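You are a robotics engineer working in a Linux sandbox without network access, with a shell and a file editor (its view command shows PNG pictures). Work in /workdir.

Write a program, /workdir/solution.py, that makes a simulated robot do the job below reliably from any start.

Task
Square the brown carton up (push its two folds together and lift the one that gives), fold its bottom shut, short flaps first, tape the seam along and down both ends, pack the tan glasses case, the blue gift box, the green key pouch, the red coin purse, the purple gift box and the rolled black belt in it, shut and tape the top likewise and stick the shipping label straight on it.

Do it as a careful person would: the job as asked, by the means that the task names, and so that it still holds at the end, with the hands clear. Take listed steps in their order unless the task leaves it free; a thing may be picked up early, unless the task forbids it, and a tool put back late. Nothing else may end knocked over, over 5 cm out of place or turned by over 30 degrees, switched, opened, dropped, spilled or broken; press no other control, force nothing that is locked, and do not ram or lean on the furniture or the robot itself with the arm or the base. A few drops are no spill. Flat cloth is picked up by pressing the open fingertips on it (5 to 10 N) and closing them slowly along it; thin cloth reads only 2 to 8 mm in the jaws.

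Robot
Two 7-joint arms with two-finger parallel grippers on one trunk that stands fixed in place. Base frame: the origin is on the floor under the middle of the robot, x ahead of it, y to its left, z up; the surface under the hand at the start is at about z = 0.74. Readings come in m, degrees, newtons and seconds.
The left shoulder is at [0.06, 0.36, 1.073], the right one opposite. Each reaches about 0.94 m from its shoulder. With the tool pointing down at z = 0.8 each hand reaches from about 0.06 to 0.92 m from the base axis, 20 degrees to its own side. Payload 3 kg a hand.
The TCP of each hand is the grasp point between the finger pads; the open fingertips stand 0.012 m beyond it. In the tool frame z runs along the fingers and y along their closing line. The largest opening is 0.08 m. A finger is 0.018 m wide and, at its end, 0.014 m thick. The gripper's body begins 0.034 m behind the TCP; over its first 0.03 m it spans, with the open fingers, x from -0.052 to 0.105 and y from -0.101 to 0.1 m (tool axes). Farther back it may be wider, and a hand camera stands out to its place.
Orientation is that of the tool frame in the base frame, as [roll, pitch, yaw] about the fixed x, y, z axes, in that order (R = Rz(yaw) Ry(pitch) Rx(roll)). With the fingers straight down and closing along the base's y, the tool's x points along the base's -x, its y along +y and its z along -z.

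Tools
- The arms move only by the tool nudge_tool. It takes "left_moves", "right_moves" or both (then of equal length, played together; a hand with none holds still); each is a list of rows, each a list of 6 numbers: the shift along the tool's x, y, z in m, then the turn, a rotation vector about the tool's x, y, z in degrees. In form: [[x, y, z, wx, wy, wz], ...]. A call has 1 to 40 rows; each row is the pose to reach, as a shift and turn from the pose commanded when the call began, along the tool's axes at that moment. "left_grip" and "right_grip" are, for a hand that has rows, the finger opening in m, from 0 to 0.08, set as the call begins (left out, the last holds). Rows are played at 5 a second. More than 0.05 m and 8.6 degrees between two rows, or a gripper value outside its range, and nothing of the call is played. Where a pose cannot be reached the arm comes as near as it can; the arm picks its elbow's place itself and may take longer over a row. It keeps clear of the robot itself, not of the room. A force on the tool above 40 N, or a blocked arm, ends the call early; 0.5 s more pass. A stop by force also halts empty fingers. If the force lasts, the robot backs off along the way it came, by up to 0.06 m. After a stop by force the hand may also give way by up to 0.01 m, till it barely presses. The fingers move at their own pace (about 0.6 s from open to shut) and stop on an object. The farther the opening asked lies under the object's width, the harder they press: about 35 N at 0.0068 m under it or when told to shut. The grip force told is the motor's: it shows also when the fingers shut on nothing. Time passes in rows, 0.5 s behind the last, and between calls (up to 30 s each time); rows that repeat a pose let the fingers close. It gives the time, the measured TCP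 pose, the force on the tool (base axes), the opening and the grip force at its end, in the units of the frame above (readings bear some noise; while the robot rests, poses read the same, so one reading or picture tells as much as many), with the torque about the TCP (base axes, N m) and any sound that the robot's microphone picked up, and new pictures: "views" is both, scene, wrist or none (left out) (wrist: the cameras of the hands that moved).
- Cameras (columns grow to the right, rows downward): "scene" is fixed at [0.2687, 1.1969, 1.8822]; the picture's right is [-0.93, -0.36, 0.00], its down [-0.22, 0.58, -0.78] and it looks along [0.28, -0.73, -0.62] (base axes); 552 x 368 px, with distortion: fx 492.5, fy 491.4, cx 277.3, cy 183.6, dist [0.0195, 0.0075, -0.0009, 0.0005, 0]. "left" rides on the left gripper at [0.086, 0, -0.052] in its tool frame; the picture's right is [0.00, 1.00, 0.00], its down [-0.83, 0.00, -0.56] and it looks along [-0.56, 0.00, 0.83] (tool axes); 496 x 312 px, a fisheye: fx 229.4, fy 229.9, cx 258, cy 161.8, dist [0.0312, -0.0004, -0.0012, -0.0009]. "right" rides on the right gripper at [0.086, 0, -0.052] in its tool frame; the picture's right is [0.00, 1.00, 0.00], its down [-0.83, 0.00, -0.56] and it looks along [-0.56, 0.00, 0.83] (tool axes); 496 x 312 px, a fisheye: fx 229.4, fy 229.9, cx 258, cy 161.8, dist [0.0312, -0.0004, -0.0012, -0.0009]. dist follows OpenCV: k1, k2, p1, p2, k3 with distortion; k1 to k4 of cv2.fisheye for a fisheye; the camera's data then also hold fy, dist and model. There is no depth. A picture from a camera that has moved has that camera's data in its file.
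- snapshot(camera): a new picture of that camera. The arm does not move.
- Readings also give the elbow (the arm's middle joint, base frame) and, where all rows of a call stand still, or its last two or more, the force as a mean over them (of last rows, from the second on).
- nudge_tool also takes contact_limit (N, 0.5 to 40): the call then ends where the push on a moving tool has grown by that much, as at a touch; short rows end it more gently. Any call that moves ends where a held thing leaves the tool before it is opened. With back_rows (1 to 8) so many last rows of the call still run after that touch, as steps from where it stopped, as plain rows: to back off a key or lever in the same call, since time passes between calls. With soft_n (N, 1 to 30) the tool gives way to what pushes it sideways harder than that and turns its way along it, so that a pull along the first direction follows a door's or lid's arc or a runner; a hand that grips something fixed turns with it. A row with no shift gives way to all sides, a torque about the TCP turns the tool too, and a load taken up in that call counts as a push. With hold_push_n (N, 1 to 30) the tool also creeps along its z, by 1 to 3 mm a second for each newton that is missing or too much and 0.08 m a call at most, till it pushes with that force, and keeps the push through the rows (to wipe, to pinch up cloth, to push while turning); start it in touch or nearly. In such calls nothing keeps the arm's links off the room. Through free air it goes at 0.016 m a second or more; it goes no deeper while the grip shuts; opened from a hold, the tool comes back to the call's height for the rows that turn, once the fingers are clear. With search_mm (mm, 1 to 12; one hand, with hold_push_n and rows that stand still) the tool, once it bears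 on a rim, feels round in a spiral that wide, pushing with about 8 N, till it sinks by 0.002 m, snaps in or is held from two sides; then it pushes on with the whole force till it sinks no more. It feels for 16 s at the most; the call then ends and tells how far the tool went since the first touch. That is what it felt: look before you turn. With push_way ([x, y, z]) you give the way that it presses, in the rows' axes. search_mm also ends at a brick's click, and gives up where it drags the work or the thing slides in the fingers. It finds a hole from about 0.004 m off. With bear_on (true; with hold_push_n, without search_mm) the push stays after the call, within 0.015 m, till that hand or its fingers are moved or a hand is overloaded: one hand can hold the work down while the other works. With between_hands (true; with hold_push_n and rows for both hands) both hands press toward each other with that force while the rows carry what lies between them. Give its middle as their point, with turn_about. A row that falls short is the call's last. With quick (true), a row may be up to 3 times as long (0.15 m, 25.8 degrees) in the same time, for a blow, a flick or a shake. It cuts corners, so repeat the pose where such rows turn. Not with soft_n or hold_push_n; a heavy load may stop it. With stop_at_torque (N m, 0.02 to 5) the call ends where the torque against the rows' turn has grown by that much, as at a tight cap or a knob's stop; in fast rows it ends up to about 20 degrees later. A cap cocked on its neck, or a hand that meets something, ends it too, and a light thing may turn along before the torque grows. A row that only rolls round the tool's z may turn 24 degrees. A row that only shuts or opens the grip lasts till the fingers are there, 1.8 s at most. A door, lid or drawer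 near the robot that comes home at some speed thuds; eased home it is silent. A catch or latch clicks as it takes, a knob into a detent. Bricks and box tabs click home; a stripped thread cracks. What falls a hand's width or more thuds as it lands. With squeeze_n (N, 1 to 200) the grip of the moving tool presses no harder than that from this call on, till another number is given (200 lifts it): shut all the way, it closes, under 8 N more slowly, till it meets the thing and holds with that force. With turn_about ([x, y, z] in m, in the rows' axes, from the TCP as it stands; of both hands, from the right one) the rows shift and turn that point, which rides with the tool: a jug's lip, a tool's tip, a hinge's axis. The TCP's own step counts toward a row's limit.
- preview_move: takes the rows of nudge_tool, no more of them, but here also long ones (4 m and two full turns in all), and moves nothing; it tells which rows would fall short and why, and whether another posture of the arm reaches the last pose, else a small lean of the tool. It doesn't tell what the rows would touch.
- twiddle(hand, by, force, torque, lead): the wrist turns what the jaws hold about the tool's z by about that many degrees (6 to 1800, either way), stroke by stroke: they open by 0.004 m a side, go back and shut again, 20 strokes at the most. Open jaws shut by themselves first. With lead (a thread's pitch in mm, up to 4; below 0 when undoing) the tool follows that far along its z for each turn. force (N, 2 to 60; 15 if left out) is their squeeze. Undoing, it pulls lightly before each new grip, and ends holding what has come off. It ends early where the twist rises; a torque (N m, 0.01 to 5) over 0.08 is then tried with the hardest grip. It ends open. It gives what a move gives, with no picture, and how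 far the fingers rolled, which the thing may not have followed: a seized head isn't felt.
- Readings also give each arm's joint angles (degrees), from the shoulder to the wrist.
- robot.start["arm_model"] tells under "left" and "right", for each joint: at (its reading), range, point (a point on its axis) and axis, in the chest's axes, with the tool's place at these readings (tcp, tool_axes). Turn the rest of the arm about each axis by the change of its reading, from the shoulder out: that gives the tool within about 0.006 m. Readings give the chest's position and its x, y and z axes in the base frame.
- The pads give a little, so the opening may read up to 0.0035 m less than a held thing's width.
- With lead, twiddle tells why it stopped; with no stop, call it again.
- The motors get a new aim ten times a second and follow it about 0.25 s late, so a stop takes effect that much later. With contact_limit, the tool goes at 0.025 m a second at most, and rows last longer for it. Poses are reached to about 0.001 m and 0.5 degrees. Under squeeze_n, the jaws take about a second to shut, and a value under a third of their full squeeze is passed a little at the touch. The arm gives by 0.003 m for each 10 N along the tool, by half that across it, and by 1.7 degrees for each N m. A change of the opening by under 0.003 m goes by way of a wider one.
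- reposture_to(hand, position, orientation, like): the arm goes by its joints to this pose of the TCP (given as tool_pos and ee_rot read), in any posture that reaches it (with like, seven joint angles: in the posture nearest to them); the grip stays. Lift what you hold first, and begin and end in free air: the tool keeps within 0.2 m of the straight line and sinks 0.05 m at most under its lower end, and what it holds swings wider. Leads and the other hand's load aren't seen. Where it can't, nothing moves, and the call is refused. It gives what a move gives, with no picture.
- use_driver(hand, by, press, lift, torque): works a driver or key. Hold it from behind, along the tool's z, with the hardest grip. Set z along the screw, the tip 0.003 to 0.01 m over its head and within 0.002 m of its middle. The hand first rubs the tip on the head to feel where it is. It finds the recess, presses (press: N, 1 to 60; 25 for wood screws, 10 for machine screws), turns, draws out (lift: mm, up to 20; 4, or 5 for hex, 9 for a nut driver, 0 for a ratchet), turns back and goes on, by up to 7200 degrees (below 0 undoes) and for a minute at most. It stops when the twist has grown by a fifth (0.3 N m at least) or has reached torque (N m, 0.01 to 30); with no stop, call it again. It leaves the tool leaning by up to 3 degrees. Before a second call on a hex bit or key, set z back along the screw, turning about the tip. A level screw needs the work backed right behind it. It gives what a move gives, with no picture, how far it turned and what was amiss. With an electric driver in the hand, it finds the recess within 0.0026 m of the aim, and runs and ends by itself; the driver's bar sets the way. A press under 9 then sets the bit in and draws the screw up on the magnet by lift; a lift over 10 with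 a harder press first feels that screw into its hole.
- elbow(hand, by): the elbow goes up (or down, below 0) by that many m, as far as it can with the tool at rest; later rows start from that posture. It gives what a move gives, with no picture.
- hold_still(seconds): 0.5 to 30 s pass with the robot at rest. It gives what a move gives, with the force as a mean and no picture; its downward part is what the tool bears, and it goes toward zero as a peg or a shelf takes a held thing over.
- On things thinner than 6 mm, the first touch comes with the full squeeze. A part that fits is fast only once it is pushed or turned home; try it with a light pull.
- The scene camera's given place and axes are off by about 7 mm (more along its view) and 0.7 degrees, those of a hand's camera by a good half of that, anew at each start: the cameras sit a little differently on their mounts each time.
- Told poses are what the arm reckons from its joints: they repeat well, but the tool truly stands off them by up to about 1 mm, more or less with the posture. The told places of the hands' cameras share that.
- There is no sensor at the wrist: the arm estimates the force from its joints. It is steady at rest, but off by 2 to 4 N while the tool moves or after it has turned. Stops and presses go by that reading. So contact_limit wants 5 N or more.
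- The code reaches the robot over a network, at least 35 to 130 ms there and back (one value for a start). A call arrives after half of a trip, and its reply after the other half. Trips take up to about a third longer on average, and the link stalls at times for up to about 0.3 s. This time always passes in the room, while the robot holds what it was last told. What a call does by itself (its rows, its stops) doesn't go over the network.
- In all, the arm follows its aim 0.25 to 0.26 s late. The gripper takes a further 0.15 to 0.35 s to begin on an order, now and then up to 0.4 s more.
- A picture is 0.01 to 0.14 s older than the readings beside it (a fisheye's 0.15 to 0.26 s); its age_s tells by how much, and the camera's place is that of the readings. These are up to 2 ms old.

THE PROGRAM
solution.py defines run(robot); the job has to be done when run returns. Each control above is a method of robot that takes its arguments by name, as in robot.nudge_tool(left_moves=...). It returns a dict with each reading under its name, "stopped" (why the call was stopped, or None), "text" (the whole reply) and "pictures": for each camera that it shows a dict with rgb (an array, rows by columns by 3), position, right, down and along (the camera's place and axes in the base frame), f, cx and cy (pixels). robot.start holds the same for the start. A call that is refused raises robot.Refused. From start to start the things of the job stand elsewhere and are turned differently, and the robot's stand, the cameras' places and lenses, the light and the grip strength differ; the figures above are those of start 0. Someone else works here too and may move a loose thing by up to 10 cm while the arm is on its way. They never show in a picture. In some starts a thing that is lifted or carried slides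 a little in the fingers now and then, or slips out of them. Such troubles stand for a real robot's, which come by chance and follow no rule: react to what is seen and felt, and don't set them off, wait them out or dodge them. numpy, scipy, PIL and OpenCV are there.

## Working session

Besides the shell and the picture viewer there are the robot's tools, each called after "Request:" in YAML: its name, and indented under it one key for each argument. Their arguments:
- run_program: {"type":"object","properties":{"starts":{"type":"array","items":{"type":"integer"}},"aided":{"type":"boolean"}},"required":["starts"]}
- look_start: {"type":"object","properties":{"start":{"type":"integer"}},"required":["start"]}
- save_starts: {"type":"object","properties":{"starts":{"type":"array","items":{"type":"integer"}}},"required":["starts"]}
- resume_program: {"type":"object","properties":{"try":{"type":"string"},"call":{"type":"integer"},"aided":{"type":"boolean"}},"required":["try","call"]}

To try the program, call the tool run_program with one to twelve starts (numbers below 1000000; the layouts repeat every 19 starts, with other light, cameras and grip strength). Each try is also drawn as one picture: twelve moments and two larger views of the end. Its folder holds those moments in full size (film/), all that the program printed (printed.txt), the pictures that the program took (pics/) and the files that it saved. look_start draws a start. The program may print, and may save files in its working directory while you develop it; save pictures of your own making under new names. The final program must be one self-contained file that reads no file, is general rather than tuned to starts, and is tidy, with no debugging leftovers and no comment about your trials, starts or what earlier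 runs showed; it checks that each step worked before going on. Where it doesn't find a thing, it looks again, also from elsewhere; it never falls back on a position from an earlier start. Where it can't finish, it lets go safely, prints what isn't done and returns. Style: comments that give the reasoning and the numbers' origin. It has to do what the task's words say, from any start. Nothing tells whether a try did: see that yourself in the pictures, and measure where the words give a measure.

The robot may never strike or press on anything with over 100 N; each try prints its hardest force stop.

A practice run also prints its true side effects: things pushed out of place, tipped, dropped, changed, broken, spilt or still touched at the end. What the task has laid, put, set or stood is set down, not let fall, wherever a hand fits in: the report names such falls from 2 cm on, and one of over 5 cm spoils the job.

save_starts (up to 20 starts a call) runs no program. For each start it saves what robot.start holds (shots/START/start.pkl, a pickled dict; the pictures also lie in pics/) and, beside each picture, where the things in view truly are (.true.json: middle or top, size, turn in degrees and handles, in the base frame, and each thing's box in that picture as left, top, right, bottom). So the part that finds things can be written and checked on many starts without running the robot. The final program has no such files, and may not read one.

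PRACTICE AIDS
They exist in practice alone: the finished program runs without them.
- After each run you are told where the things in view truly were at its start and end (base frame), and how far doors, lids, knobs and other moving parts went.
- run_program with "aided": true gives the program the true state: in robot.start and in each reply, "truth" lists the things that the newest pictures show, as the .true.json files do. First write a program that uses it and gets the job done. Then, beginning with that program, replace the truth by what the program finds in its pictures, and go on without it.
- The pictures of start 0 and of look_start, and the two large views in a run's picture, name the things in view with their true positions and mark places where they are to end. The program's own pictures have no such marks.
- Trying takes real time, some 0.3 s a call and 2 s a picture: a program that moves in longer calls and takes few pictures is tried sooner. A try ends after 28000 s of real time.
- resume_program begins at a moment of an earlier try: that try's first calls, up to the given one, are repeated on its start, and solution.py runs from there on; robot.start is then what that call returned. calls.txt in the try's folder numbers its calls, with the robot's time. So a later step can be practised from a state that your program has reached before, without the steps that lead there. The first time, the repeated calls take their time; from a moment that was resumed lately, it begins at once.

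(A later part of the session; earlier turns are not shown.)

View /workdir/runs/084_start347/film.png

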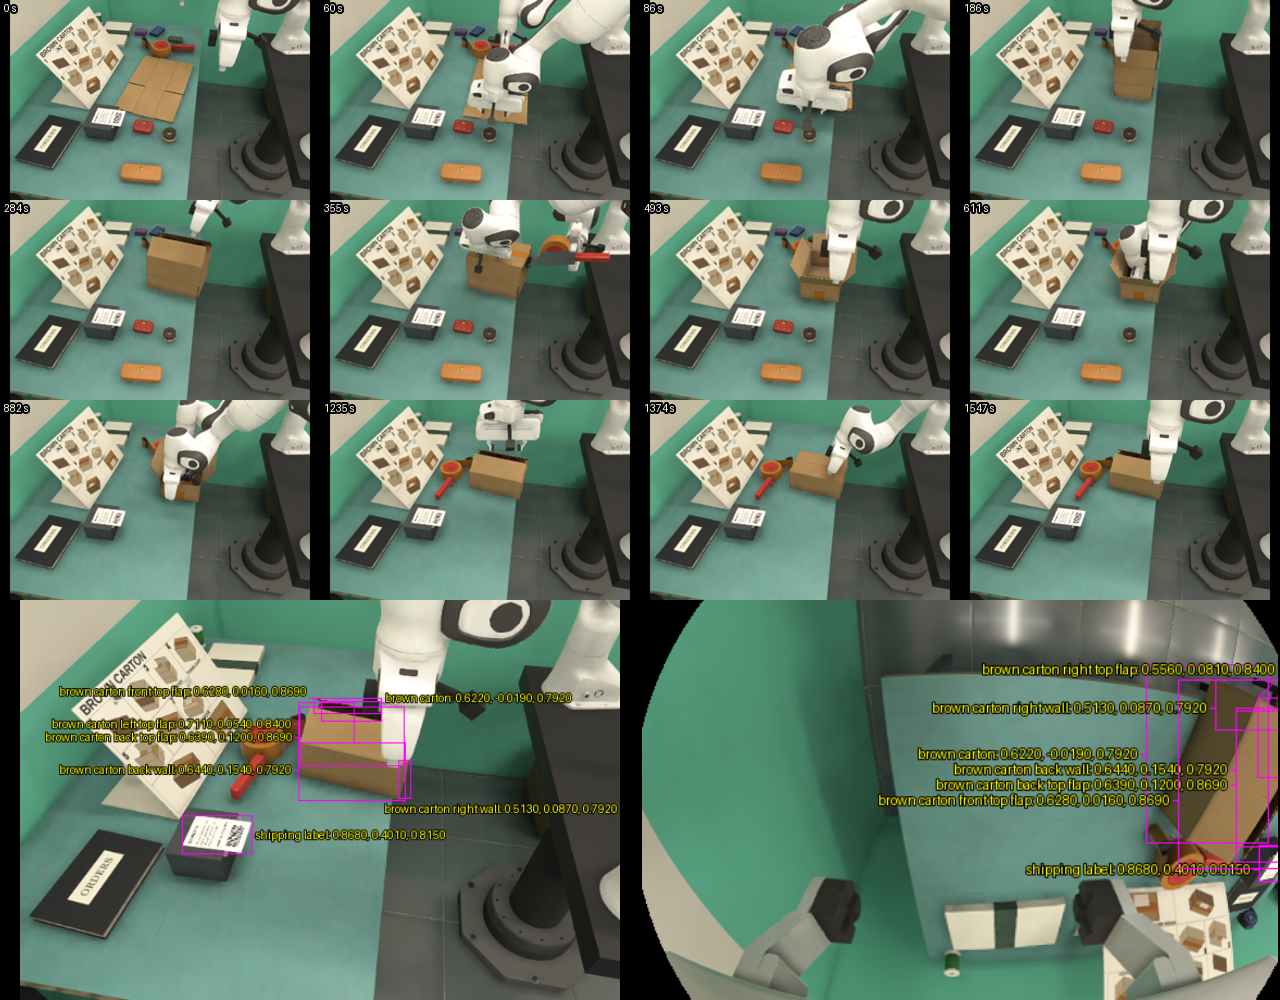

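```bash
cd /workdir && cat src/h_job.py
```

```text
# ---------------------------------------------------------------------------- the job

TRIES = 8               # of one step, before the job is given up
FLAT, SQUARE = 2, 88    # the angle between the carton's walls as it comes, and as it rests when squared
TAPE_LEG = 0.044        # down the end walls: as long as can be without the two strips meeting


class Spot(NamedTuple):
    """Where along the seam an item is set down, how high above the floor, and where its near side is pushed to."""
    y: float
    level: float
    push_to: float = 0.0


# The three low items go to the ends, so that the short flaps can be bent down over them; the others
# make a stack of 86 mm in the middle, where the floor is one board lower.
PACKING = {BLUE: Spot(0.022, -BOARD, 0.060), PURSE: Spot(-0.022, -BOARD, -0.066), GREEN: Spot(-0.022, -BOARD, -0.029),
           CASE: Spot(0.009, -BOARD), PURPLE: Spot(0.004, 0.028), BELT: Spot(0.0, 0.056)}


def both(frame, tool, values):
    """For each hand the path of tool(hand, value) in a frame."""
    return {hand: [frame @ tool(hand, value) for value in values] for hand in HANDS}


class Job(Bench):
    """The steps. Each begins with a look, so that it can be tried again after a trouble."""

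    def __init__(self, robot):
        super().__init__(robot)
        self.station = None
        self.walls = FLAT           # the angle between the carton's walls; None while it is not known
        self.middle, self.short, self.long = ON_FLAPS, 0, 0
        self.wedging = set()        # the items that would not slide
        self.droop = 0              # by how much the gun has turned in the fingers
        self.strip_cut = False      # a seam is taped, but the gun is not yet back
        self.lost = None            # the load that has left the fingers and is still to be found
        self.gun_home = None        # where the gun was first gripped for this seam, and so has to go back to

    def expect(self, place, short, long):
        """The carton now stands about here, with its upper flaps at these angles."""
        self.places[CARTON], self.short, self.long = place, short, long
        self.carton_shape, self.carton_solid = standing(self.middle, short, long)

    def short_creases(self):
        return self.places[CARTON] @ level(0, 0, 90, self.middle + SHORT_CREASE)

    def long_creases(self):
        return self.places[CARTON] @ shift(z=self.middle + LONG_CREASE)

    def press(self, hand, poses, way, force):
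        """Go on through the poses until the push back along way has grown by force; gives the last one's index."""
        self.arms.move({hand: self.arms.aim[hand]})
        free = self.arms.force(hand)
        for index, tool in enumerate(poses):
            self.arms.move({hand: tool}, step=0.002, rest=2)
            if (self.arms.force(hand) - free) @ way > force:
                return index
        raise Trouble("the hand felt nothing where it was to press")

    # ---- making room

    def look_around(self):
        views = self.survey([CARTON, GUN, LABEL, *ATTITUDES])
        self.map_table(views)
        self.find_leaflet(views)
        self.station = plan_station(self.places)

    def reserved(self):
        """The room for the open carton and for turning it."""
        return [(standing(ON_BOTTOM, SPREAD, SPREAD)[1], packing_place(self.station))] + [
            (TURNING_ROOM, between(place(self.station), self.station, 0.5)) for place in (across, packing_place)]

    def approach(self, name, hold):
        """Come above an item and look at it; False if it is not where the plan was made for."""
        self.park(*HANDS)
        self.travel({hold.hand: self.places[name] @ hold.tool @ APPROACH}, grip=0.08)
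        off = self.locate(name, self.look(hold.hand))
        if off is None:
            self.survey([name])
        return off is not None and off < 0.012 and hold.works(self.places[name], self.obstacles(name))

    def pick(self, name, hold, squeeze=25, **pace):
        """From above the thing: grip it and lift it a little."""
        hand, tool = hold.hand, self.places[name] @ hold.tool
        self.arms.move({hand: tool @ shift(z=-0.04)}, grip=hold.opening)
        if self.arms.move({hand: tool}, contact_limit=10):
            raise Trouble(f"the hand met something on its way to the {name}")
        width = self.arms.grip(hand, 0, squeeze)
        if abs(width - hold.width) > 0.005:
            self.arms.grip(hand, hold.opening)
            raise Trouble(f"the fingers shut to {width:.3f} m on the {name}")
        self.load = Load(name, hand, tool, hold.opening, apply(inverse(hold.tool), CORNERS[name]))
        self.arms.move({hand: [shift(z=0.01) @ tool, UP @ tool]}, **pace)

    def put_down(self, hand, tool, opening):
        """Lower the load until it touches, for it may have slid in the fingers, and let go."""
        self.arms.move({hand: tool}, step=0.01, contact_limit=7)
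        self.arms.grip(hand, opening)
        self.load, self.arms.trail = None, []

    def put_back(self):
        """Return the load to where it was taken from, gently enough for the heavy tape gun."""
        _, hand, tool, opening, corners = self.load
        self.travel({hand: shift(z=0.11) @ tool}, corners, 0.025, 6)
        self.arms.move({hand: shift(z=0.026) @ tool}, step=0.012)     # at the very fingertips it hangs that much lower
        self.put_down(hand, tool, opening)
        self.arms.move({hand: UP @ tool})

    def carry(self, name, hold, goal):
        hand, end = hold.hand, goal @ hold.tool
        squeeze, pace = (200, {"step": 0.01, "turn": 5}) if name == GUN else (25, {})
        self.pick(name, hold, squeeze, **pace)
        self.travel({hand: end @ APPROACH}, self.load.corners, **pace)
        self.arms.move({hand: shift(z=0.02) @ end}, **pace)
        self.put_down(hand, end, hold.opening)
        self.places[name] = goal

    def slide(self, name, hold, goal):
        hand, start, end = hold.hand, self.places[name] @ hold.tool, goal @ hold.tool
        self.arms.move({hand: shift(z=0.006) @ start}, step=0.02, grip=hold.opening, rest=2)
        force = 12 if name == GUN else 5       # the pads have to drag the thing's weight along as well
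        self.press(hand, [shift(z=-depth) @ start for depth in np.arange(0, 0.005 + force / 1800, 0.001)], Z, force)
        end[2, 3] = self.arms.aim[hand][2, 3]
        self.arms.move({hand: end}, step=0.01, contact_limit=25)
        self.places[name] = shift(*(self.arms.aim[hand] - start)[:2, 3]) @ self.places[name]

    def draw_off(self, name, hold, goal):
        """Slide an item away from what it leans on, so slowly that the fingertips can follow its top down."""
        hand, (start, end) = hold.hand, (shift(z=0.015) @ place @ hold.tool for place in (self.places[name], goal))
        self.arms.move({hand: start}, step=0.02, grip=hold.opening, rest=2)
        self.arms.move({hand: [start] * 10 + [between(start, end, share) for share in np.linspace(0, 1, 30)]},
                       hold_push_n=7, push_way=(-start[2, :3]).tolist())
        self.arms.settle(hand)
        self.places[name] = flattened(goal)

    def shift_item(self, name, hold, goal):
        if not self.approach(name, hold):
            return
        if not hold.width:
            self.wedging.add(name)      # unless it is seen to have come along
        way = self.carry if hold.width else self.draw_off if self.is_raised(name) else self.slide
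        way(name, hold, goal)
        self.arms.move({hold.hand: self.arms.aim[hold.hand] @ APPROACH}, rest=2)
        self.arms.grip(hold.hand, 0.08)
        if not self.lost and self.locate(name, self.look(hold.hand)) is None:
            self.survey([name])
        if not hold.width and apart(self.places[name], goal)[0] < 0.015:
            self.wedging.remove(name)

    def free_item(self, name, reserved, is_free):
        """Move the item, and neighbours that are in its way, until is_free(); False if that fails."""
        for _ in range(7):
            if is_free():
                return True
            plan = plan_next_shift(name, self.places, self.obstacles, reserved, self.bare, self.wedging)
            if plan is None:
                return False
            self.shift_item(*plan)
        return is_free()

    def clear(self, rooms):
        """Move all items out of these rooms."""
        for name in ITEMS:
            if name in self.places and not self.free_item(
                    name, self.reserved() + rooms, lambda: gap(SOLIDS[name], self.places[name], rooms) > 0.004):
                raise Trouble(f"the {name} is in the way and cannot be moved")

    def make_room(self):
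        """Slide the flat carton to where the fingers fit beside both of its folds."""
        way = plan_drag(self.places)
        self.clear([(SQUARING_ROOM, way[-1]), (TURNING_ROOM, self.station)] + [(FLAT_SOLID, place) for place in way])
        planned_from = self.places[CARTON]
        self.watch_carton()
        start = self.places[CARTON]
        if apart(start, planned_from)[0] > 0.01:
            raise Trouble("the carton has been moved")
        self.travel({hand: start @ pressing_flat(hand, -0.06) for hand in HANDS})
        # 2.5 mm into the card give about 6 N a hand; the pads hold on it better than it does on the table.
        self.arms.land({hand: start @ pressing_flat(hand, 0.0025) for hand in HANDS})
        self.arms.move({hand: [place @ pressing_flat(hand, 0.0025) for place in way] for hand in HANDS})
        self.arms.move(both(way[-1], pressing_flat, [-0.06]))
        self.places[CARTON] = way[-1]
        self.watch_carton()
        if offset(self.places[CARTON], way[-1]) > 0.016:
            raise Trouble("the carton did not slide along")
        # What lies behind or beside the station can be reached more easily now than past the open carton.
        for name in ATTITUDES:
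            if abs(self.places[name][1, 3] - self.station[1, 3]) < 0.3:
                self.free_item(name, self.reserved() + [(SQUARING_ROOM, self.places[CARTON])], lambda: packing_hold(
                    name, self.places[name], self.obstacles(name)[:-1] + self.reserved()[:1]))

    # ---- erecting the carton

    def square_up(self):
        self.watch_carton()
        flat, arms = self.places[CARTON], self.arms

        def at_folds(*stages):      # a stage is the walls' angle and how far each hand aims into its fold
            return {"left": [flat @ pushing_left_fold(*stage) for stage in stages],
                    "right": [flat @ lifting_right_fold(*stage) for stage in stages]}

        first = max(self.walls - 2, FLAT)       # aimed low, the fingertip does not miss a half-open fold
        beside = {hand: path[0] for hand, path in at_folds((first, -0.009)).items()}
        self.travel({hand: UP @ tool for hand, tool in beside.items()}, grip=0.08)
        arms.grip("left", 0.04)
        arms.land(beside)
        free = self.squeeze()
        arms.move(at_folds((first, 0.004)), step=0.005)
        if first == FLAT:
            # The arms give 1 mm for each newton. Once it is lifted a little, the right fold gives at 10 to 20 N.
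            arms.move(at_folds((8, 0.004), (8, 0.015)), step=0.005, rest=3)
            arms.move(at_folds((14, 0.01), (20, 0.007), (25, 0.006), (30, 0.005)), step=0.008, rest=2)
            if not 2 < self.squeeze() - free < 19:      # still flat, it would be 13 mm wider and take 25 N
                arms.move(at_folds((FLAT, 0.004), (FLAT, -0.009)), step=0.008)
                arms.trail = []
                raise Trouble("the carton's fold did not give")
            first = 30
        arms.trail, self.walls = [], None       # from here the way out leads up, not back under the folds
        self.carton_shape, self.carton_solid = lying(SQUARE)
        arms.move(at_folds(*[(angle, np.interp(angle, [30, 60], [0.005, 0.002]))
                             for angle in sweep(first + 2, SQUARE, 2.5)]))
        self.set_walls(flat)
        self.see_walls()
        if self.walls < SQUARE - 6:
            raise Trouble(f"the carton's walls sprang back to {self.walls} degrees")

    def set_walls(self, place):
        """A crease keeps two thirds of its bend, so the walls go on to nearly their limit of 135 degrees."""
        arms, depths = self.arms, np.arange(0.004, 0.0095, 0.001)
        arms.move({"right": place @ bending_walls(90, 0.003)}, step=0.003)
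        # Once the left hand is gone, only friction under the fingertip and on the table holds the walls up.
        depth = depths[self.press("right", [place @ bending_walls(90, depth) for depth in depths], Z, 4)]
        arms.move({"left": [shift(0, 0.02, 0.06) @ arms.aim["left"], shift(0, 0.18, 0.22) @ arms.aim["left"]]})
        arms.move({"right": [place @ bending_walls(angle, np.interp(angle, [100, 120], [depth, 0.003]))
                             for angle in sweep(90, 131, 3)]})
        arms.wait(55)
        arms.move({"right": [place @ bending_walls(angle, 0.001) for angle in sweep(128, SQUARE, 3)]})
        arms.move({"right": shift(z=0.05) @ arms.aim["right"]}, step=0.01)

    def see_walls(self):
        """See that the walls stand square, or else at which angle their outline fits best."""
        self.travel({hand: self.places[CARTON] @ tool for hand, tool in self.over_carton().items()}, grip=0.08)
        views, walls = self.look(*HANDS), SQUARE
        if self.locate(CARTON, views) is None:
            found = {}
            for angle in range(10, 100, 2):
                self.carton_shape = tube_shape(angle)
                found[angle] = self.find(CARTON, views, self.places[CARTON])
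            walls = max(found, key=lambda angle: found[angle][0])
        self.walls, (self.carton_shape, self.carton_solid) = walls, lying(walls)

    def stand_up(self):
        """Clamp the tube by its short walls and stand it on its top flaps at the station."""
        self.watch_carton()
        start, end = self.places[CARTON] @ shift(z=FLANK), level(*across(self.station)[:2, 3], 0, TABLE + ON_FLAPS)

        def clamp(hand, room):      # high on the walls and rolled, to keep the gripper above the gun
            return clamping(hand, END + room, 0.05, -55)

        self.travel({hand: start @ clamp(hand, 0.03) for hand in HANDS}, grip=0.035)
        self.clamp(both(start, clamp, [-0.0035]))
        height = TABLE + np.hypot(FLAP_END, FLANK) + 0.008
        turning = [pose(np.r_[between(start, end, s)[:2, 3], height], between(start, end, s)[:3, :3] @ rot(Y, 90 * s))
                   for s in np.linspace(0, 1, 14)]
        end = end @ pose(rotation=rot(Y, 90))
        self.arms.move({hand: [frame @ clamp(hand, -0.0035) for frame in turning + [shift(z=0.008) @ end]]
                        for hand in HANDS}, step=0.02)
        self.arms.move(both(end, clamp, [-0.0035]), step=0.004)
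        self.arms.move(both(end, clamp, [0.035]), step=0.01)
        self.expect(across(self.station), 0, 0)

    def squeeze(self):
        """The force with which the hands are pushed apart."""
< truncated lines 275-576 >
...f pack(self, name):
        item, (y, level_, push_to) = ITEMS[name], PACKING[name]
        if name not in self.places:     # it is inside already
            return

        def hold_now():
            return packing_hold(name, self.places[name], self.obstacles(name))

        for _ in range(4):
            if not self.free_item(name, self.obstacles()[-1:], hold_now):
                self.survey([other for other in PACKING if other in self.places])
                raise Trouble(f"the fingers cannot get at the {name}")
            hold = hold_now()
            if self.approach(name, hold):
                break
        else:
            raise Trouble(f"the {name} is not seen clearly")
        hand, way = hold.hand, np.sign(push_to)
        self.pick(name, hold)
        load = self.load
        self.travel({hand: self.floor() @ inside(0, 0.26)}, load.corners)
        if self.locate(CARTON, self.look(hand)) is None:
            raise Trouble("the carton is not seen under the hand")
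        # The gripper is nearly as long as the carton; tilting it takes the fingers farther toward an end.
        # The stack's first item comes down on the roomy side too, so that no finger lands on a neighbour.
        floor, side = self.floor(), way or int(level_ < 0)

        def over(y, tilt, room):
            height = level_ + room + item.grip_height * cos(tilt) + item.width / 2 * abs(sin(tilt))
            return floor @ inside(y, height, tilt)

        way_down = [inside(0, 0.23), inside(0, 0.14), inside(0.022 * side, 0.11, 12 * side)]
        self.arms.move({hand: [floor @ tool for tool in way_down] + [over(0.022 * side, 12 * side, 0.02)]}, step=0.03)
        self.put_down(hand, [over(0.022 * side, 12 * side, 0.006), over(y, 12 * way, 0.006), over(y, 12 * way, 0)],
                      item.width + 0.007)
        del self.places[name]
        self.arms.move({hand: floor @ inside(y, max(level_, 0) + item.height + 0.028, 12 * way)})
        if way:
            self.push_along(hand, floor, item, way, abs(push_to))
        self.leave_carton(hand)
        if self.spot_inside(name, hand) is None:
            self.lost = load
            raise Trouble(f"the {name} is not seen in the carton")

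    def leave_carton(self, hand):
        way_up = [shift(z=0.04) @ self.arms.aim[hand]] + [self.floor() @ inside(0, height) for height in (0.15, 0.26)]
        self.arms.move({hand: way_up}, rest=2)
        self.arms.settle(hand)

    def spot_inside(self, name, hand):
        """From above the carton: where along the seam an item shows, or None."""
        item, (view,) = ITEMS[name], self.look(hand)
        grid = np.stack(np.meshgrid(sweep(-WIDTH / 2, WIDTH / 2, 0.003), sweep(-LENGTH / 2, LENGTH / 2, 0.003),
                                    [PACKING[name].level + item.height]), -1)[:, :, 0]
        own = cv2.blur(sample(view.mask(item.shape.colours[:1]), view.project(apply(self.floor(), grid))), (5, 5)) > 0.6
        # Its main colour covers half of its top or more; the other items' rims make up less than a tenth.
        seen = own.mean() * LENGTH * WIDTH > 0.2 * item.length * item.width
        return np.median(grid[own][:, 1]) if seen else None

    def push_along(self, hand, floor, item, way, distance):
        """Shut fingers go down beside the item; as they open, the back of one pushes it toward the end."""
        height, behind = item.height, -way * max(0.026, item.width / 2)
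        over = [floor @ inside(0, height + 0.028), floor @ inside(behind, height + 0.028, -15 * way)]
        self.arms.move({hand: over}, grip=0)
        self.arms.move({hand: floor @ inside(behind, height + 0.002, -15 * way)}, contact_limit=8)
        upright = floor @ inside(-way * FINGER_THICKNESS, height - 0.002)
        self.arms.move({hand: upright}, step=0.005, turn=3)
        opening = min(0.08, 2 * distance)
        end = floor @ inside(way * (distance - FINGER_THICKNESS - opening / 2), height - 0.002)
        self.arms.move({hand: [upright] * 3 + [end]}, step=0.005, grip=opening)

    # ---- labelling

    def label_site(self):
        """As the leaflet on the table shows it: lengthwise, in the middle of one long flap."""
        return self.long_creases() @ shift(0, -FLANK / 2, BOARD / 2)

    def peel_label(self):
        self.watch_carton()
        self.park("right")
        self.visit(LABEL, {"left": pose((-0.03, 0, 0.24), rot(Y, -10) @ rot(Z, -90) @ DOWN)}, grip=0.08)
        label, (tool, opening) = self.places[LABEL] @ shift(z=FEEDER_HEIGHT), pinching_tab(0)
        self.arms.move({"left": [label @ shift(-0.02, 0, z) @ tool for z in (0.06, -0.003)]}, grip=opening)
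        self.arms.move({"left": label @ shift(z=-0.002) @ tool}, step=0.005, rest=2)
        for tool, opening in map(pinching_tab, (20, 38, TAB_PITCH)):
            self.arms.move({"left": label @ tool}, step=0.003, grip=opening, rest=4, squeeze_n=15)
        self.arms.move({"left": label @ shift(-0.024, 0, 0.018) @ tool}, step=0.002)
        self.arms.move({"left": label @ shift(-0.03, 0, 0.11) @ tool}, step=0.02, rest=2)
        far_end = np.linspace((0.05, 0.01, 0), (0.05, 0.03, 0), 20)
        if self.look("left")[0].share(["white"], apply(label, far_end)) > 0.5:
            raise Trouble("the label stayed on its feeder")

    def lay_label(self):
        arms = self.arms
        if arms.opening("left") > 0.01:     # they were opened after a trouble; the label hangs on by its glue
            arms.grip("left", 0, squeeze=15)
        for x, z in ((0, 0.2), (-0.06, 0.26), (0.06, 0.24)):
            watching = self.label_site() @ pose((x, -0.19, z), rot(Z, 90) @ DOWN)
            self.travel({"left": self.label_site() @ laying_label(65, 0.09), "right": watching}, LABEL_LOAD)
            if self.locate(CARTON, self.look(*HANDS)) is not None:
                break
        else:
            raise Trouble("the carton is not seen under the label")
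        site = self.label_site()
        arms.move({"left": [site @ laying_label(65, room) for room in (0.04, 0.01)]})
        arms.move({"left": [site @ laying_label(angle, 0.001) for angle in sweep(65, 0, 5)]}, step=0.008)
        # The glue holds on the lower finger too, so the right hand keeps the label down while it is drawn off.
        way_in = [site @ shift(0.03, -0.03) @ holding_label(0.06), site @ holding_label(0.008)]
        arms.move({"right": way_in}, grip=0.01)
        self.press("right", [site @ holding_label(-depth) for depth in np.arange(0, 0.01, 0.0015)], Z, 7)
        arms.grip("left", 0.012)
        arms.move({"left": arms.aim["left"] @ shift(z=-0.03)}, step=0.004)
        arms.move({"right": way_in[::-1] + [watching]})

    def press_label(self):
        """Press each third on, near its sides and in its middle; 6 mm beyond the touch give about 12 N."""
        site = self.label_site()
        self.park("left")
        self.travel({"right": site @ at((TAB, 0, 0.05), DOWN)})
        for opening, x in product((0.04, 0.004), (TAB, 0, -TAB)):
            above, pressed = (site @ at((x, 0, z), DOWN) for z in (0.01, -0.006))
            self.arms.move({"right": above}, grip=opening, rest=4)
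            self.arms.move({"right": [pressed] * 5 + [above]}, step=0.002)
            self.arms.settle("right")
        self.check_label()

    def check_label(self):
        self.watch_carton()
        expected = self.label_site() @ shift(z=-FEEDER_HEIGHT)
        (seen,), (support,) = fit(self.look(*HANDS), [(LABEL_SHAPE, expected)], (12, 5, 2))
        if support < FOUND or apart(seen, expected)[1] > 5:
            raise Trouble("the label is not seen lying straight on the carton")

    # ---- after a trouble

    def withdraw(self, trouble):
        """Get the hands out of the work, and empty."""
        arms = self.arms
        if not self.load:
            arms.retrace()
        elif isinstance(trouble, Slipped):
            self.lost, self.load, arms.trail = self.lost or self.load, None, []
        elif self.load.name == GUN and not self.lost:
            if arms.aim["right"][2, 2] > -0.3:
                # The raised gun comes off the card, then leaves to the right and stands up about its roller.
                off = shift(z=0.008) @ arms.aim["right"] @ shift(0.012, 0.02)
                aside = at(apply(off, ROLLER) + (-0.03, -0.2, 0), taping(0, 0, -10)[:3, :3], ROLLER)
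                with suppress(Trouble):
                    arms.move({"right": [off, aside]}, step=0.012)
            self.return_gun()
        else:
            self.put_back()
        self.park(*HANDS)

    def is_raised(self, name):
        return self.places[name][2, 3] > TABLE + 0.004

    def look_for_fallen(self, name):
        """Note where a thing is, on whichever face and on whatever it has landed; gives its attitude."""
        attitudes = ATTITUDES.get(name, [name])
        for attitude in attitudes:
            self.places.pop(attitude, None)
        for views in self.overview():
            found = []
            for raised, attitude in product((0, 0.015, 0.045, 0.075), attitudes):
                support, place = self.find(attitude, views, None, raised)
                found.append((support - 0.1 * bool(raised), attitude, place))   # free to tilt, any shape fits better
            support, attitude, place = max(found, key=lambda option: option[0])
            if support > CLEAR:
                break
        if support < FOUND:
            raise Trouble(f"the {name} is not seen on the table")
        for other in PACKING.keys() & self.places.keys():       # it may have knocked them aside
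            self.locate(other, views)
        self.places[attitude] = place
        if not self.is_raised(attitude):
            self.places[attitude] = flattened(place)
        return attitude

    def lay_flat(self, name):
        """Get an item that has slipped from the fingers to lie flat on the table again."""
        for _ in range(5):
            attitude = self.look_for_fallen(name)
            place, obstacles = self.places[attitude], self.obstacles(attitude)
            if self.is_raised(attitude):
                plan = plan_shift(attitude, place, obstacles, obstacles[-1:], self.bare, [attitude])
            elif attitude != name:
                plan = plan_toppling(attitude, place, obstacles)
            else:
                return
            if plan is None:
                raise Trouble(f"the fingers cannot get at the {attitude}")
            self.shift_item(attitude, *plan)
        raise Trouble(f"the {name} does not lie flat")

    def retrieve_gun(self):
        """Get the fallen gun to lie where the right hand can take it up; failing that, it is tried as it lies."""
        self.look_for_fallen(GUN)
        for _ in range(5):
            place, obstacles = self.places[GUN], self.obstacles(GUN)
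            plan = not gun_in_reach(place, obstacles) and plan_gun_shift(place, obstacles, self.bare)
            if not plan:
                return
            self.shift_item(GUN, *plan)
            self.look_for_fallen(GUN)

    def fish_out(self, load):
        """If a load has fallen into the carton, take it back to the table, so that it can be set down properly.

        Gives False if it stays inside.
        """
        name, hand, floor = load.name, load.hand, self.floor()
        self.travel({hand: floor @ inside(0, 0.26)}, grip=0.08)
        for _ in range(3):
            y = self.spot_inside(name, hand)
            if y is None:
                return True
            # The gripper can go 15 mm off the middle. A finger that lands on the item draws it along as it shuts.
            way_down = [floor @ inside(np.clip(y, -0.015, 0.015), height)
                        for height in (0.13, PACKING[name].level + ITEMS[name].grip_height)]
            self.arms.move({hand: way_down[0]}, step=0.03, grip=0.08)
            self.arms.move({hand: way_down[1]}, contact_limit=7)
            if self.arms.grip(hand, 0, squeeze=25) > 0.018:
                self.load = load
            self.leave_carton(hand)
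            if self.load:
                self.put_back()
                return True
        return False

    def take_stock(self):
        """Find what has left the fingers, and see where the trouble has left the carton."""
        if self.lost and self.lost.name == GUN:
            self.retrieve_gun()
        elif self.lost and self.short == SPREAD and not self.fish_out(self.lost):
            print(f"The {self.lost.name} stays where it has fallen into the carton: the fingers cannot get at it.")
            self.places.pop(self.lost.name, None)
        elif self.lost:
            self.lay_flat(self.lost.name)
        self.lost = None
        if self.walls is None:
            self.see_walls()
        if CARTON in self.places:
            self.watch_carton()

    # ---- the whole

    def steps(self):
        return [("look over the table", self.look_around),
                ("make room round the carton", self.make_room),
                ("square the carton up", self.square_up),
                ("stand it bottom up", self.stand_up),
                ("fold the short bottom flaps", partial(self.fold_short_flaps, 156, 20)),
                ("turn the bottom's seam to the robot", self.turn_for_taping),
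                ("fold the long bottom flaps", self.fold_long_flaps),
                ("tape the bottom", self.seal),
                ("turn the carton over", self.turn_over),
                ("spread the long top flaps", self.spread_long_flaps),
                ("turn the carton for packing", self.turn_for_packing),
                ("spread the short top flaps", self.spread_short_flaps),
                *[(f"pack the {name}", partial(self.pack, name)) for name in PACKING],
                ("fold the short top flaps", partial(self.fold_short_flaps, 149, 120)),
                ("turn the top's seam to the robot", self.turn_for_taping),
                ("fold the long top flaps", self.fold_long_flaps),
                ("tape the top", self.seal),
                ("peel the label off its feeder", self.peel_label),
                ("lay the label on the top", self.lay_label),
                ("press the label on", self.press_label),
                ("take the hands away", partial(self.park, *HANDS))]

    def do(self):
        steps, troubles, setbacks = self.steps(), [], (Trouble, self.arms.robot.Refused)
        while steps and len(troubles) < TRIES:
            text, step = steps[0]
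            try:
                if troubles:
                    self.withdraw(troubles[-1])
                    self.take_stock()
                step()
                steps, troubles = steps[1:], []
            except setbacks as trouble:
                print(f"Trying to {text}: {trouble}.")
                troubles.append(trouble)
        if troubles:
            with suppress(*setbacks):
                self.withdraw(troubles[-1])
        print("Not done: " + "; ".join(text for text, _ in steps) if steps else "Done.")


def run(robot):
    Job(robot).do()
```

```bash
cd /workdir && cat src/f_plan.py
```

```text
# ---------------------------------------------------------------------------- planning

class Solid:
    """The room that a thing takes, as blocks (x0, x1, y0, y1, z0, z1, radius of the upright edges)."""

    def __init__(self, *blocks):
        blocks = np.array(blocks, float)
        self.centres = (blocks[:, 0:6:2] + blocks[:, 1:6:2]) / 2
        self.halves = (blocks[:, 1:6:2] - blocks[:, 0:6:2]) / 2
        self.radii = blocks[:, 6]
        rims = []
        for centre, half, radius in zip(self.centres, self.halves, self.radii):
            ring = rounded(*2 * half[:2], radius + 1e-6)
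            for a, b in zip(ring, np.roll(ring, 1, 0)):
                count = int(np.linalg.norm(b - a) / 0.012 + 0.9)
                rims += [centre + np.r_[a + (b - a) * i / count, 0] for i in range(count)]
        self.rim = np.array(rims)

    def distance(self, place, points):
        beyond = abs(apply(inverse(place), points)[:, None] - self.centres) - self.halves
        flat = beyond[..., :2] + self.radii[:, None]
        flat = np.linalg.norm(np.maximum(flat, 0), axis=2) + np.minimum(flat.max(2), 0) - self.radii
        both = np.stack([flat, beyond[..., 2]], 2)
        return (np.linalg.norm(np.maximum(both, 0), axis=2) + np.minimum(both.max(2), 0)).min()


def centred(half_x, half_y, z0, z1, radius=0.0):
    return -half_x, half_x, -half_y, half_y, z0, z1, radius


SOLIDS = {
    GUN: Solid((-0.122, 0.008, -0.011, 0.011, 0, 0.045, 0), (0.016, 0.126, -0.029, 0.081, 0, 0.058, 0.055),
               (0.098, 0.188, -0.047, 0.01, 0, 0.056, 0.012), (-0.022, 0.038, 0.03, 0.047, 0, 0.008, 0)),
    LABEL: Solid((-0.034, 0.086, -0.06, 0.06, 0, FEEDER_HEIGHT, 0), (-0.06, 0, -0.04, 0.04, 0.04, 0.078, 0)),
    **{name: Solid(centred(item.length / 2, item.width / 2, 0, item.height, item.width / 2 * item.round))
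       for name, item in ITEMS.items()}}
FLAT_SOLID = Solid(centred(FLAP_END, FOLD, 0, 0.014))
SQUARING_ROOM = Solid(centred(FLAP_END, FOLD, 0, 0.05), centred(0.04, FOLD + 0.03, 0, 0.05))
ELBOW_ROOM = Solid(centred(0.07, 0.07, 0, 0.05, 0.07))      # round an item that a hand is to get at
TURNING_RADIUS = np.hypot(END, FLANK)
TURNING_ROOM = Solid(centred(TURNING_RADIUS, TURNING_RADIUS, 0, 0.05, TURNING_RADIUS))
CORNERS = {GUN: np.array([SOLIDS[GUN].rim * [1, 1, k] for k in (0, 2)]),
           **{name: prism(rectangle(-item.length, item.length, -item.width, item.width) / 2, 0, item.height)
              for name, item in ITEMS.items()}}
# What the gun and the hanging label add to the hand that carries them, as points in its frame.
GUN_LOAD = apply(inverse(GUN_GRIP), CORNERS[GUN])
LABEL_LOAD = prism(rectangle(-LABEL_WIDTH / 2, LABEL_WIDTH / 2, -0.02, 0), 0, LABEL_LENGTH)

# The height of the walls' middle: on the open top flaps, and on the shut bottom.
ON_FLAPS, ON_BOTTOM = FLAP_END, LONG_CREASE + 0.001
FLOOR = 2 * BOARD
SPREAD = -33                # flaps that were bent out by 70 degrees rest here


def standing(middle, short=None, long=None):
    """The shape and the solid of the standing carton, for these angles of its upper flaps."""
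    top = middle + LONG_CREASE
    blocks = [centred(END, FLANK, 0, top + (BOARD if long is None else FLAP))]
    if SPREAD in np.ravel(long):
        blocks.append(centred(LENGTH / 2, FLANK + 0.05, top + 0.03, top + 0.075))
    if short == SPREAD:
        blocks.append(centred(END + 0.05, WIDTH / 2, top + 0.03, top + 0.075))
    return box_shape(middle, short, long), Solid(*blocks)


def lying(angle):
    """The same for the opened carton on its side."""
    return tube_shape(angle), Solid(centred(FLAP_END, END + 0.015 + WIDTH * cos(angle) / 2, 0, 2 * FLANK * sin(angle)))


def tent_card(points):
    """(solid, pose) of a card that leans back by about 20 degrees and covers these points of the map."""
    place = max((level(*points[:, :2].mean(0), yaw) for yaw in range(-24, 25, 2)),
                key=lambda frame: apply(inverse(frame), points)[:, 0].min())
    x, y, _ = apply(inverse(place), points).T
    tiers = [(x.min() + z / 3, x.min() + 0.15, y.min(), y.max(), z, z + 0.06, 0) for z in sweep(0, 0.24, 0.06)]
    return Solid(*tiers), place


def clearance(points, obstacles):
    """The least distance of the points from the (solid, pose) pairs."""
    return min([solid.distance(place, points) for solid, place in obstacles], default=1.0)


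def gap(solid, place, obstacles):
    """The least distance of a solid from the obstacles; below 0 where one is in the other."""
    return min([min(other.distance(there, apply(place, solid.rim)), solid.distance(place, apply(there, other.rim)))
                for other, there in obstacles], default=1.0)


def swept(poses, points):
    return np.vstack([apply(tool, points) for tool in poses])


def things(places, names):
    return [(SOLIDS[name], places[name]) for name in names if name in places]


def station_at(y):
    """Where the carton is taped. Only near this line can the right arm both reach the far wall with
    the gun upright and fold up enough for the near one; it follows from the arm's joint ranges."""
    left = max(y, 0)
    return level(0.645 - 0.15 * left, y, -12 + 35 * left)


def across(station):
    """The carton bottom up with its seam along y, so that each hand has a short flap."""
    return level(0.645, station[1, 3], -90)


def packing_place(station):
    """The same for the top; on the left it is brought near enough for the right hand to reach into it."""
    y = min(station[1, 3], 0.1)
    return level(0.645 - 0.45 * max(y, 0), y, -90)


def plan_station(places):
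    """The station nearest the middle with room to turn the carton over and to reach gun and label."""
    fixed, carton, options = things(places, (GUN, LABEL)), standing(ON_FLAPS)[1], []
    fetching = swept([places[GUN] @ GUN_GRIP,
                      places[LABEL] @ shift(-0.02, 0, FEEDER_HEIGHT) @ pinching_tab(0)[0]], hand_points(0.06))
    for y in np.arange(-0.08, 0.165, 0.01):
        station = station_at(y)
        clamps = [station @ shift(z=ON_BOTTOM) @ clamping(hand, FLANK + room, 0.01, 0, 30)
                  for hand in HANDS for room in (0, 0.02)]
        room = min(gap(TURNING_ROOM, station, fixed), clearance(swept(clamps, hand_points(0.07)), fixed),
                   carton.distance(station, fetching),
                   *(gap(carton, between(place(station), station, share), fixed)
                     for place in (across, packing_place) for share in (0, 0.3, 0.6)))
        crowd = sum(gap(TURNING_ROOM, station, [item]) < 0.015 for item in things(places, ITEMS))
        options.append((abs(y) + 0.05 * crowd + 20 * max(0, 0.02 - room), y))
    return station_at(min(options)[1])


def plan_drag(places):
    """A way for the flat carton to a place near the table's edge with room for the fingers at both folds.

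    The gun and the feeder must not be touched; items cost extra, as they have to be moved first.
    """
    start, fixed, loose = places[CARTON], things(places, (GUN, LABEL)), things(places, ITEMS)
    hands = np.vstack([swept([pushing_left_fold(2, -0.01)], hand_points(0.04)),
                       swept([lifting_right_fold(2, -0.01)], hand_points(0.08)),
                       swept([shift(z=FLANK) @ clamping(hand, END + 0.025, 0.05, -55) for hand in HANDS],
                             hand_points(0.035))])
    goals = []
    for y, yaw in product(start[1, 3] + np.arange(-0.08, 0.085, 0.01), range(-15, 16, 5)):
        goal = level(0.615, y, yaw)
        room = min(gap(SQUARING_ROOM, goal, fixed), clearance(apply(goal, hands), fixed))
        crowd = sum(gap(SQUARING_ROOM, goal, [item]) < 0.01 for item in loose)
        goals.append((0.3 * abs(y - start[1, 3]) + 0.002 * abs(yaw) + 0.05 * crowd + 20 * max(0, 0.015 - room), goal))
    goal = min(goals, key=lambda option: option[0])[1]
    ways = []
    for dx, dy, share in product((0, 0.03), np.arange(-0.03, 0.035, 0.01), (0, 0.5, 1)):
        via = pose(between(start, goal, 0.5)[:3, 3] + [dx, dy, 0], between(start, goal, share)[:3, :3])
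        way = subdivide([start, via, goal], 0.015, 4)
        squeeze = max(0.006 - gap(FLAT_SOLID, place, fixed) for place in way)
        crowd = sum(gap(*item, [(FLAT_SOLID, place) for place in way]) < 0.003 for item in loose)
        ways.append((dx + abs(dy) + 0.02 * abs(share - 0.5) + 0.05 * crowd + 30 * max(0, squeeze), way))
    return min(ways, key=lambda option: option[0])[1]


APPROACH = shift(z=-0.07)       # from here the hand camera looks straight at what is to be gripped
UP = shift(z=0.07)
JAW_ROOM = 0.018                # the fingers open this much wider than the thing


def can_work(hand, tool, opening, obstacles):
    """Whether the hand can come to this pose, with 6 mm to spare all round."""
    flange = tool[:3, 3] - WRIST_TO_TCP * tool[:3, 2] - SHOULDER[hand]
    along = flange @ tool[:3, 2]
    if np.hypot(along, np.sqrt(flange @ flange - along ** 2) - WRIST_OFFSET) > 0.713:       # upper arm and forearm
        return False
    in_and_out = [tool @ APPROACH, tool @ shift(z=-0.03), tool, shift(z=0.03) @ tool, UP @ tool]
    points = swept(in_and_out, hand_points(opening))
    if points[:, 2].min() < TABLE + 0.002 or clearance(points, obstacles) < 0.006:
        return False
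    postures = from_park(hand, [tool @ APPROACH, tool])
    if not postures:
        return False
    arm = arm_points(hand, postures[-1])
    return min(clearance(arm, obstacles), arm[:, 2].min() - TABLE) > ARM_RADIUS


def hands_for(place):
    """The hands that may reach a place, the nearer first."""
    return sorted((hand for hand in HANDS if SIDE[hand] * place[1, 3] > -0.2),
                  key=lambda hand: -SIDE[hand] * place[1, 3])


def turns_for(place, spacing):
    """The ways the hand can be turned on a thing, those with the camera toward the robot first."""
    return sorted(range(0, 360, spacing), key=lambda turn: -(place @ level(0, 0, turn, 0))[0, 0])


class Hold(NamedTuple):
    """A hand on an item: the tool in the item's frame, the fingers' opening before they take hold,
    and the width that they then shut on (0 where they only press on its top)."""
    hand: str
    tool: np.ndarray
    opening: float
    width: float = 0.0

    def works(self, place, obstacles):
        return can_work(self.hand, place @ self.tool, self.opening, obstacles)


def packing_hold(name, place, obstacles):
    """A grasp with which the item can go straight into the carton, or None."""
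    item = ITEMS[name]
    if clearance(swept([shift(z=z) @ place for z in (0.05, 0.13)], SOLIDS[name].rim), obstacles) < 0.003:
        return None     # an end of it lies under the label's tab or under a spread flap
    holds = (Hold(hand, grasping(item, turn), item.width + JAW_ROOM, item.width)
             for hand, turn in product(hands_for(place), turns_for(place, 15 if item.round else 180)))
    return next((hold for hold in holds if hold.works(place, obstacles)), None)


def carrying_holds(name, place):
    """Grasps that only have to move the item, the most upright first."""
    item = ITEMS[name]
    spacing = 30 if item.round else 90 if item.length < 0.072 else 180
    for lean, hand, turn in product((0, 10, -10, 20, -20, 30, 38), hands_for(place), turns_for(place, spacing)):
        width = item.length if turn % 180 else item.width
        yield Hold(hand, grasping(item, turn, lean, 0), min(0.08, width + JAW_ROOM), width)


def toward_shoulder(hand, point):
    return (SHOULDER[hand] - point) * (1, 1, 0)


def spots_on(name, place):
    """(hand, point on the thing's top): its middle, and then points ever nearer to that hand's shoulder."""
    top = apply(place, GUN_HUB if name == GUN else ITEMS[name].height * Z)
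    for nearer, hand in product(np.arange(0, 0.045, 0.006), hands_for(place)):
        spot = top + nearer * unit(toward_shoulder(hand, top))
        if SOLIDS[name].distance(place, [spot - 0.01 * Z]) < -0.005:
            yield hand, spot


def touching(spot, rotation, y0, y1):
    """The tool pose that sets the lowest part of the fingertips, which span y0 to y1, on a spot."""
    tips = prism(rectangle(-FINGER_HALF_WIDTH, FINGER_HALF_WIDTH, y0, y1), TIP, TIP)[0]
    heights = tips @ rotation[2]
    return at(spot, rotation, tips[heights < heights.min() + 0.001].mean(0))


def sliding_holds(name, place):
    """Shut fingertips on the thing's top.

    The hand always leans, for under flat fingertips an item may wedge; leaning, it also reaches farther.
    """
    for (hand, spot), lean, toward, turn in product(spots_on(name, place), (15, 25, 33, 40, 46, 52),
                                                    range(0, 360, 20), turns_for(np.eye(4), 15)):
        rotation = rot(Z, toward) @ rot(Y, lean) @ rot(Z, turn) @ DOWN
        yield Hold(hand, inverse(place) @ touching(spot, rotation, -0.016, 0.016), 0.004)


def stretching_holds(name, place):
    """The tip of one wide open finger, in line with shoulder and wrist: that reaches another 25 mm."""
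    for (hand, spot), side in product(spots_on(name, place), (1, -1)):
        line, inner, outer = unit(spot - SHOULDER[hand]), side * 0.04, side * (0.04 + FINGER_THICKNESS)
        from_wrist = unit(np.array([0, outer + side * WRIST_OFFSET, WRIST_TO_TCP + TIP]))
        camera_up = Rotation.align_vectors([line, unit(Z - line[2] * line)], [from_wrist, X])[0].as_matrix()
        for roll in range(-30, 21, 5):
            yield Hold(hand, inverse(place) @ touching(spot, rot(line, side * roll) @ camera_up, inner, outer), 0.08)


def working(holds, place, obstacles, count):
    """The first of these holds that the hand can come to."""
    return list(islice((hold for hold in holds if hold.works(place, obstacles)), count))


def free_slides(solid, place, obstacles, bare):
    """The places on the bare table that a thing can be slid to in a straight line, the nearest first."""
    least, slides = min(gap(solid, place, obstacles) - 0.001, 0.008), []
    for heading in range(0, 360, 15):
        for distance in np.arange(0.01, 0.2, 0.01):
            spot = shift(distance * cos(heading), distance * sin(heading)) @ place
            if not bare[cells(apply(spot, solid.rim))].all() or gap(solid, spot, obstacles) < least:
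                break
            slides.append(spot)
    return sorted(slides, key=lambda spot: apart(spot, place)[0])


def first_plan(holds, place, goals, obstacles):
    """(hold, goal) for the first goal that one of the holds can take the thing to; or None."""
    for goal in goals if holds else []:
        for hold in holds:
            passed = [goal] if hold.width else subdivide([place, goal], 0.025, 90)[::-1]
            if all(hold.works(spot, obstacles) for spot in passed):
                return hold, goal
    return None


def plan_shift(name, place, obstacles, reserved, bare, rather_carried):
    """(hold, goal) that brings an item to where it can be packed from, or at least picked up; or None.

    The first of the reserved rooms is that of the open carton. Sliding is tried before carrying,
    as the fingers then need no room beside the item, unless it is among those rather carried.
    """
    def ready(spot, margin):
        spot = flattened(spot)
        rim = apply(spot, SOLIDS[name].rim)
        return (bare[cells(rim)].all() and clearance(rim, obstacles) > margin and clearance(rim, reserved) > 0.02
                and all(packing_hold(name, shift(*error) @ spot, obstacles + reserved[:1])
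                        for error in ((0.008, 0.006), (0.008, -0.006))))

    def graspable(spot):
        return any(hold.works(spot, obstacles) and hold.works(shift(0.01) @ spot, obstacles)
                   for hold in carrying_holds(name, spot))

    slides = free_slides(SOLIDS[name], place, obstacles, bare)
    spots = [level(x, y, yaw) for x, y, yaw in
             product(np.arange(0.58, 0.85, 0.02), place[1, 3] + np.arange(-0.4, 0.41, 0.02), range(0, 360, 30))]
    spots.sort(key=lambda spot: offset(spot, place, 0.0005))
    # The first few holds are the most upright; in a tight spot a wide choice is needed, as one must fit all the way.
    presses = working(sliding_holds(name, place), place, obstacles, 200)
    grasps = working(carrying_holds(name, place), place, obstacles, 4)
    for holds, goals, good in (([] if name in rather_carried else presses[:4], slides, lambda spot: ready(spot, 0.03)),
                               (grasps, spots, lambda spot: ready(spot, 0.035)),
                               (presses[::5], slides, lambda spot: ready(spot, 0.008)),
                               ([] if grasps else presses, slides, graspable)):
        plan = first_plan(holds, place, filter(good, goals), obstacles)
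        if plan:
            return plan
    return None


def gun_in_reach(place, obstacles):
    return all(can_work("right", place @ tool, GUN_OPENING, obstacles) for tool in (GUN_GRIP, GUN_VIEW))


def plan_gun_shift(place, obstacles, bare):
    """(hold, goal) of the next move that brings the fallen gun to where it can be taken up for taping; or None.

    If it has turned farther than the wrist can follow, it is gripped from the other side and turned back. Where
    there is no room or reach for that, it is first slid by its hub toward the place ahead of the right shoulder.
    """
    def ready(spot):
        return (bare[cells(apply(spot, SOLIDS[GUN].rim))].all() and gap(SOLIDS[GUN], spot, obstacles) > 0.01
                and gun_in_reach(spot, obstacles) and gun_in_reach(shift(0.015, 0.015) @ spot, obstacles))

    def remoteness(spot):
        return np.linalg.norm(toward_shoulder("right", spot[:3, 3] - 0.62 * X))

    backward = Hold("right", level(0, 0, 180, 0) @ GUN_GRIP, GUN_OPENING, GUN_HANDLE_WIDTH)
    spots = [level(x, y, yaw) for x, y, yaw in
             product(np.arange(0.66, 0.8, 0.02), np.arange(-0.4, -0.1, 0.02), range(-45, 16, 15))]
    spots.sort(key=lambda spot: offset(spot, place))
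    plan = first_plan(working([backward], place, obstacles, 1), place, filter(ready, spots), obstacles)
    if plan:
        return plan
    nearer = [spot for spot in free_slides(SOLIDS[GUN], place, obstacles, bare)
              if remoteness(spot) < remoteness(place) - 0.015]
    return first_plan(working(sliding_holds(GUN, place), place, obstacles, 100)[::8], place,
                      sorted(nearer, key=remoteness), obstacles)


def plan_toppling(name, place, obstacles):
    """(hold, goal) that draws the top of an upright item sideways, toward more room, until it tips over; or None."""
    def room(way):
        landing = apply(place, [(0, way * ITEMS[name].height, 0.01)])
        return min(clearance(landing, obstacles), landing[0, 0] - 0.55, 0.04) - 0.01 * landing[0, 0]

    goal = place @ shift(y=max((1, -1), key=room) * (ITEMS[name].width + 0.01))
    return next(((hold, goal) for hold in sliding_holds(name, place)
                 if hold.works(place, obstacles) and hold.works(goal, obstacles)), None)


def plan_raking(name, place, obstacles):
    """(hold, goal) that draws an item from the very end of the arm's reach a little nearer; or None."""
    for hold in chain(sliding_holds(name, place), stretching_holds(name, place)):
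        way = toward_shoulder(hold.hand, place[:3, 3])
        if np.linalg.norm(way) > 0.88 and hold.works(place, obstacles):     # up to there, an item can be gripped
            for swerve in (0, -20, 20, -40, 40, -60, 60):
                goal = shift(*0.03 * rot(Z, swerve) @ unit(way)) @ place
                if gap(SOLIDS[name], goal, obstacles) > 0.005 and hold.works(goal, obstacles):
                    return hold, goal
    return None


def plan_next_shift(name, places, around, reserved, bare, rather_carried):
    """(item, hold, goal) of the next move toward freeing this item: its own, or else a neighbour's.

    around(*names) gives all obstacles but those named.
    """
    plan = plan_shift(name, places[name], around(name), reserved, bare, rather_carried)
    if plan:
        return name, *plan
    neighbours = [other for other in ITEMS if other in places and other != name]
    for other in sorted(neighbours, key=lambda other: apart(places[other], places[name])[0])[:2]:
        wish = plan_shift(name, places[name], around(name, other), reserved, bare, rather_carried)
        if wish:
            lane = [(ELBOW_ROOM, between(places[name], wish[1], share)) for share in (0, 0.5, 1)]
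            plan = plan_shift(other, places[other], around(other), reserved + lane, bare, rather_carried)
            if plan:
                return other, *plan
    plan = plan_raking(name, places[name], around(name))
    return plan and (name, *plan)
```

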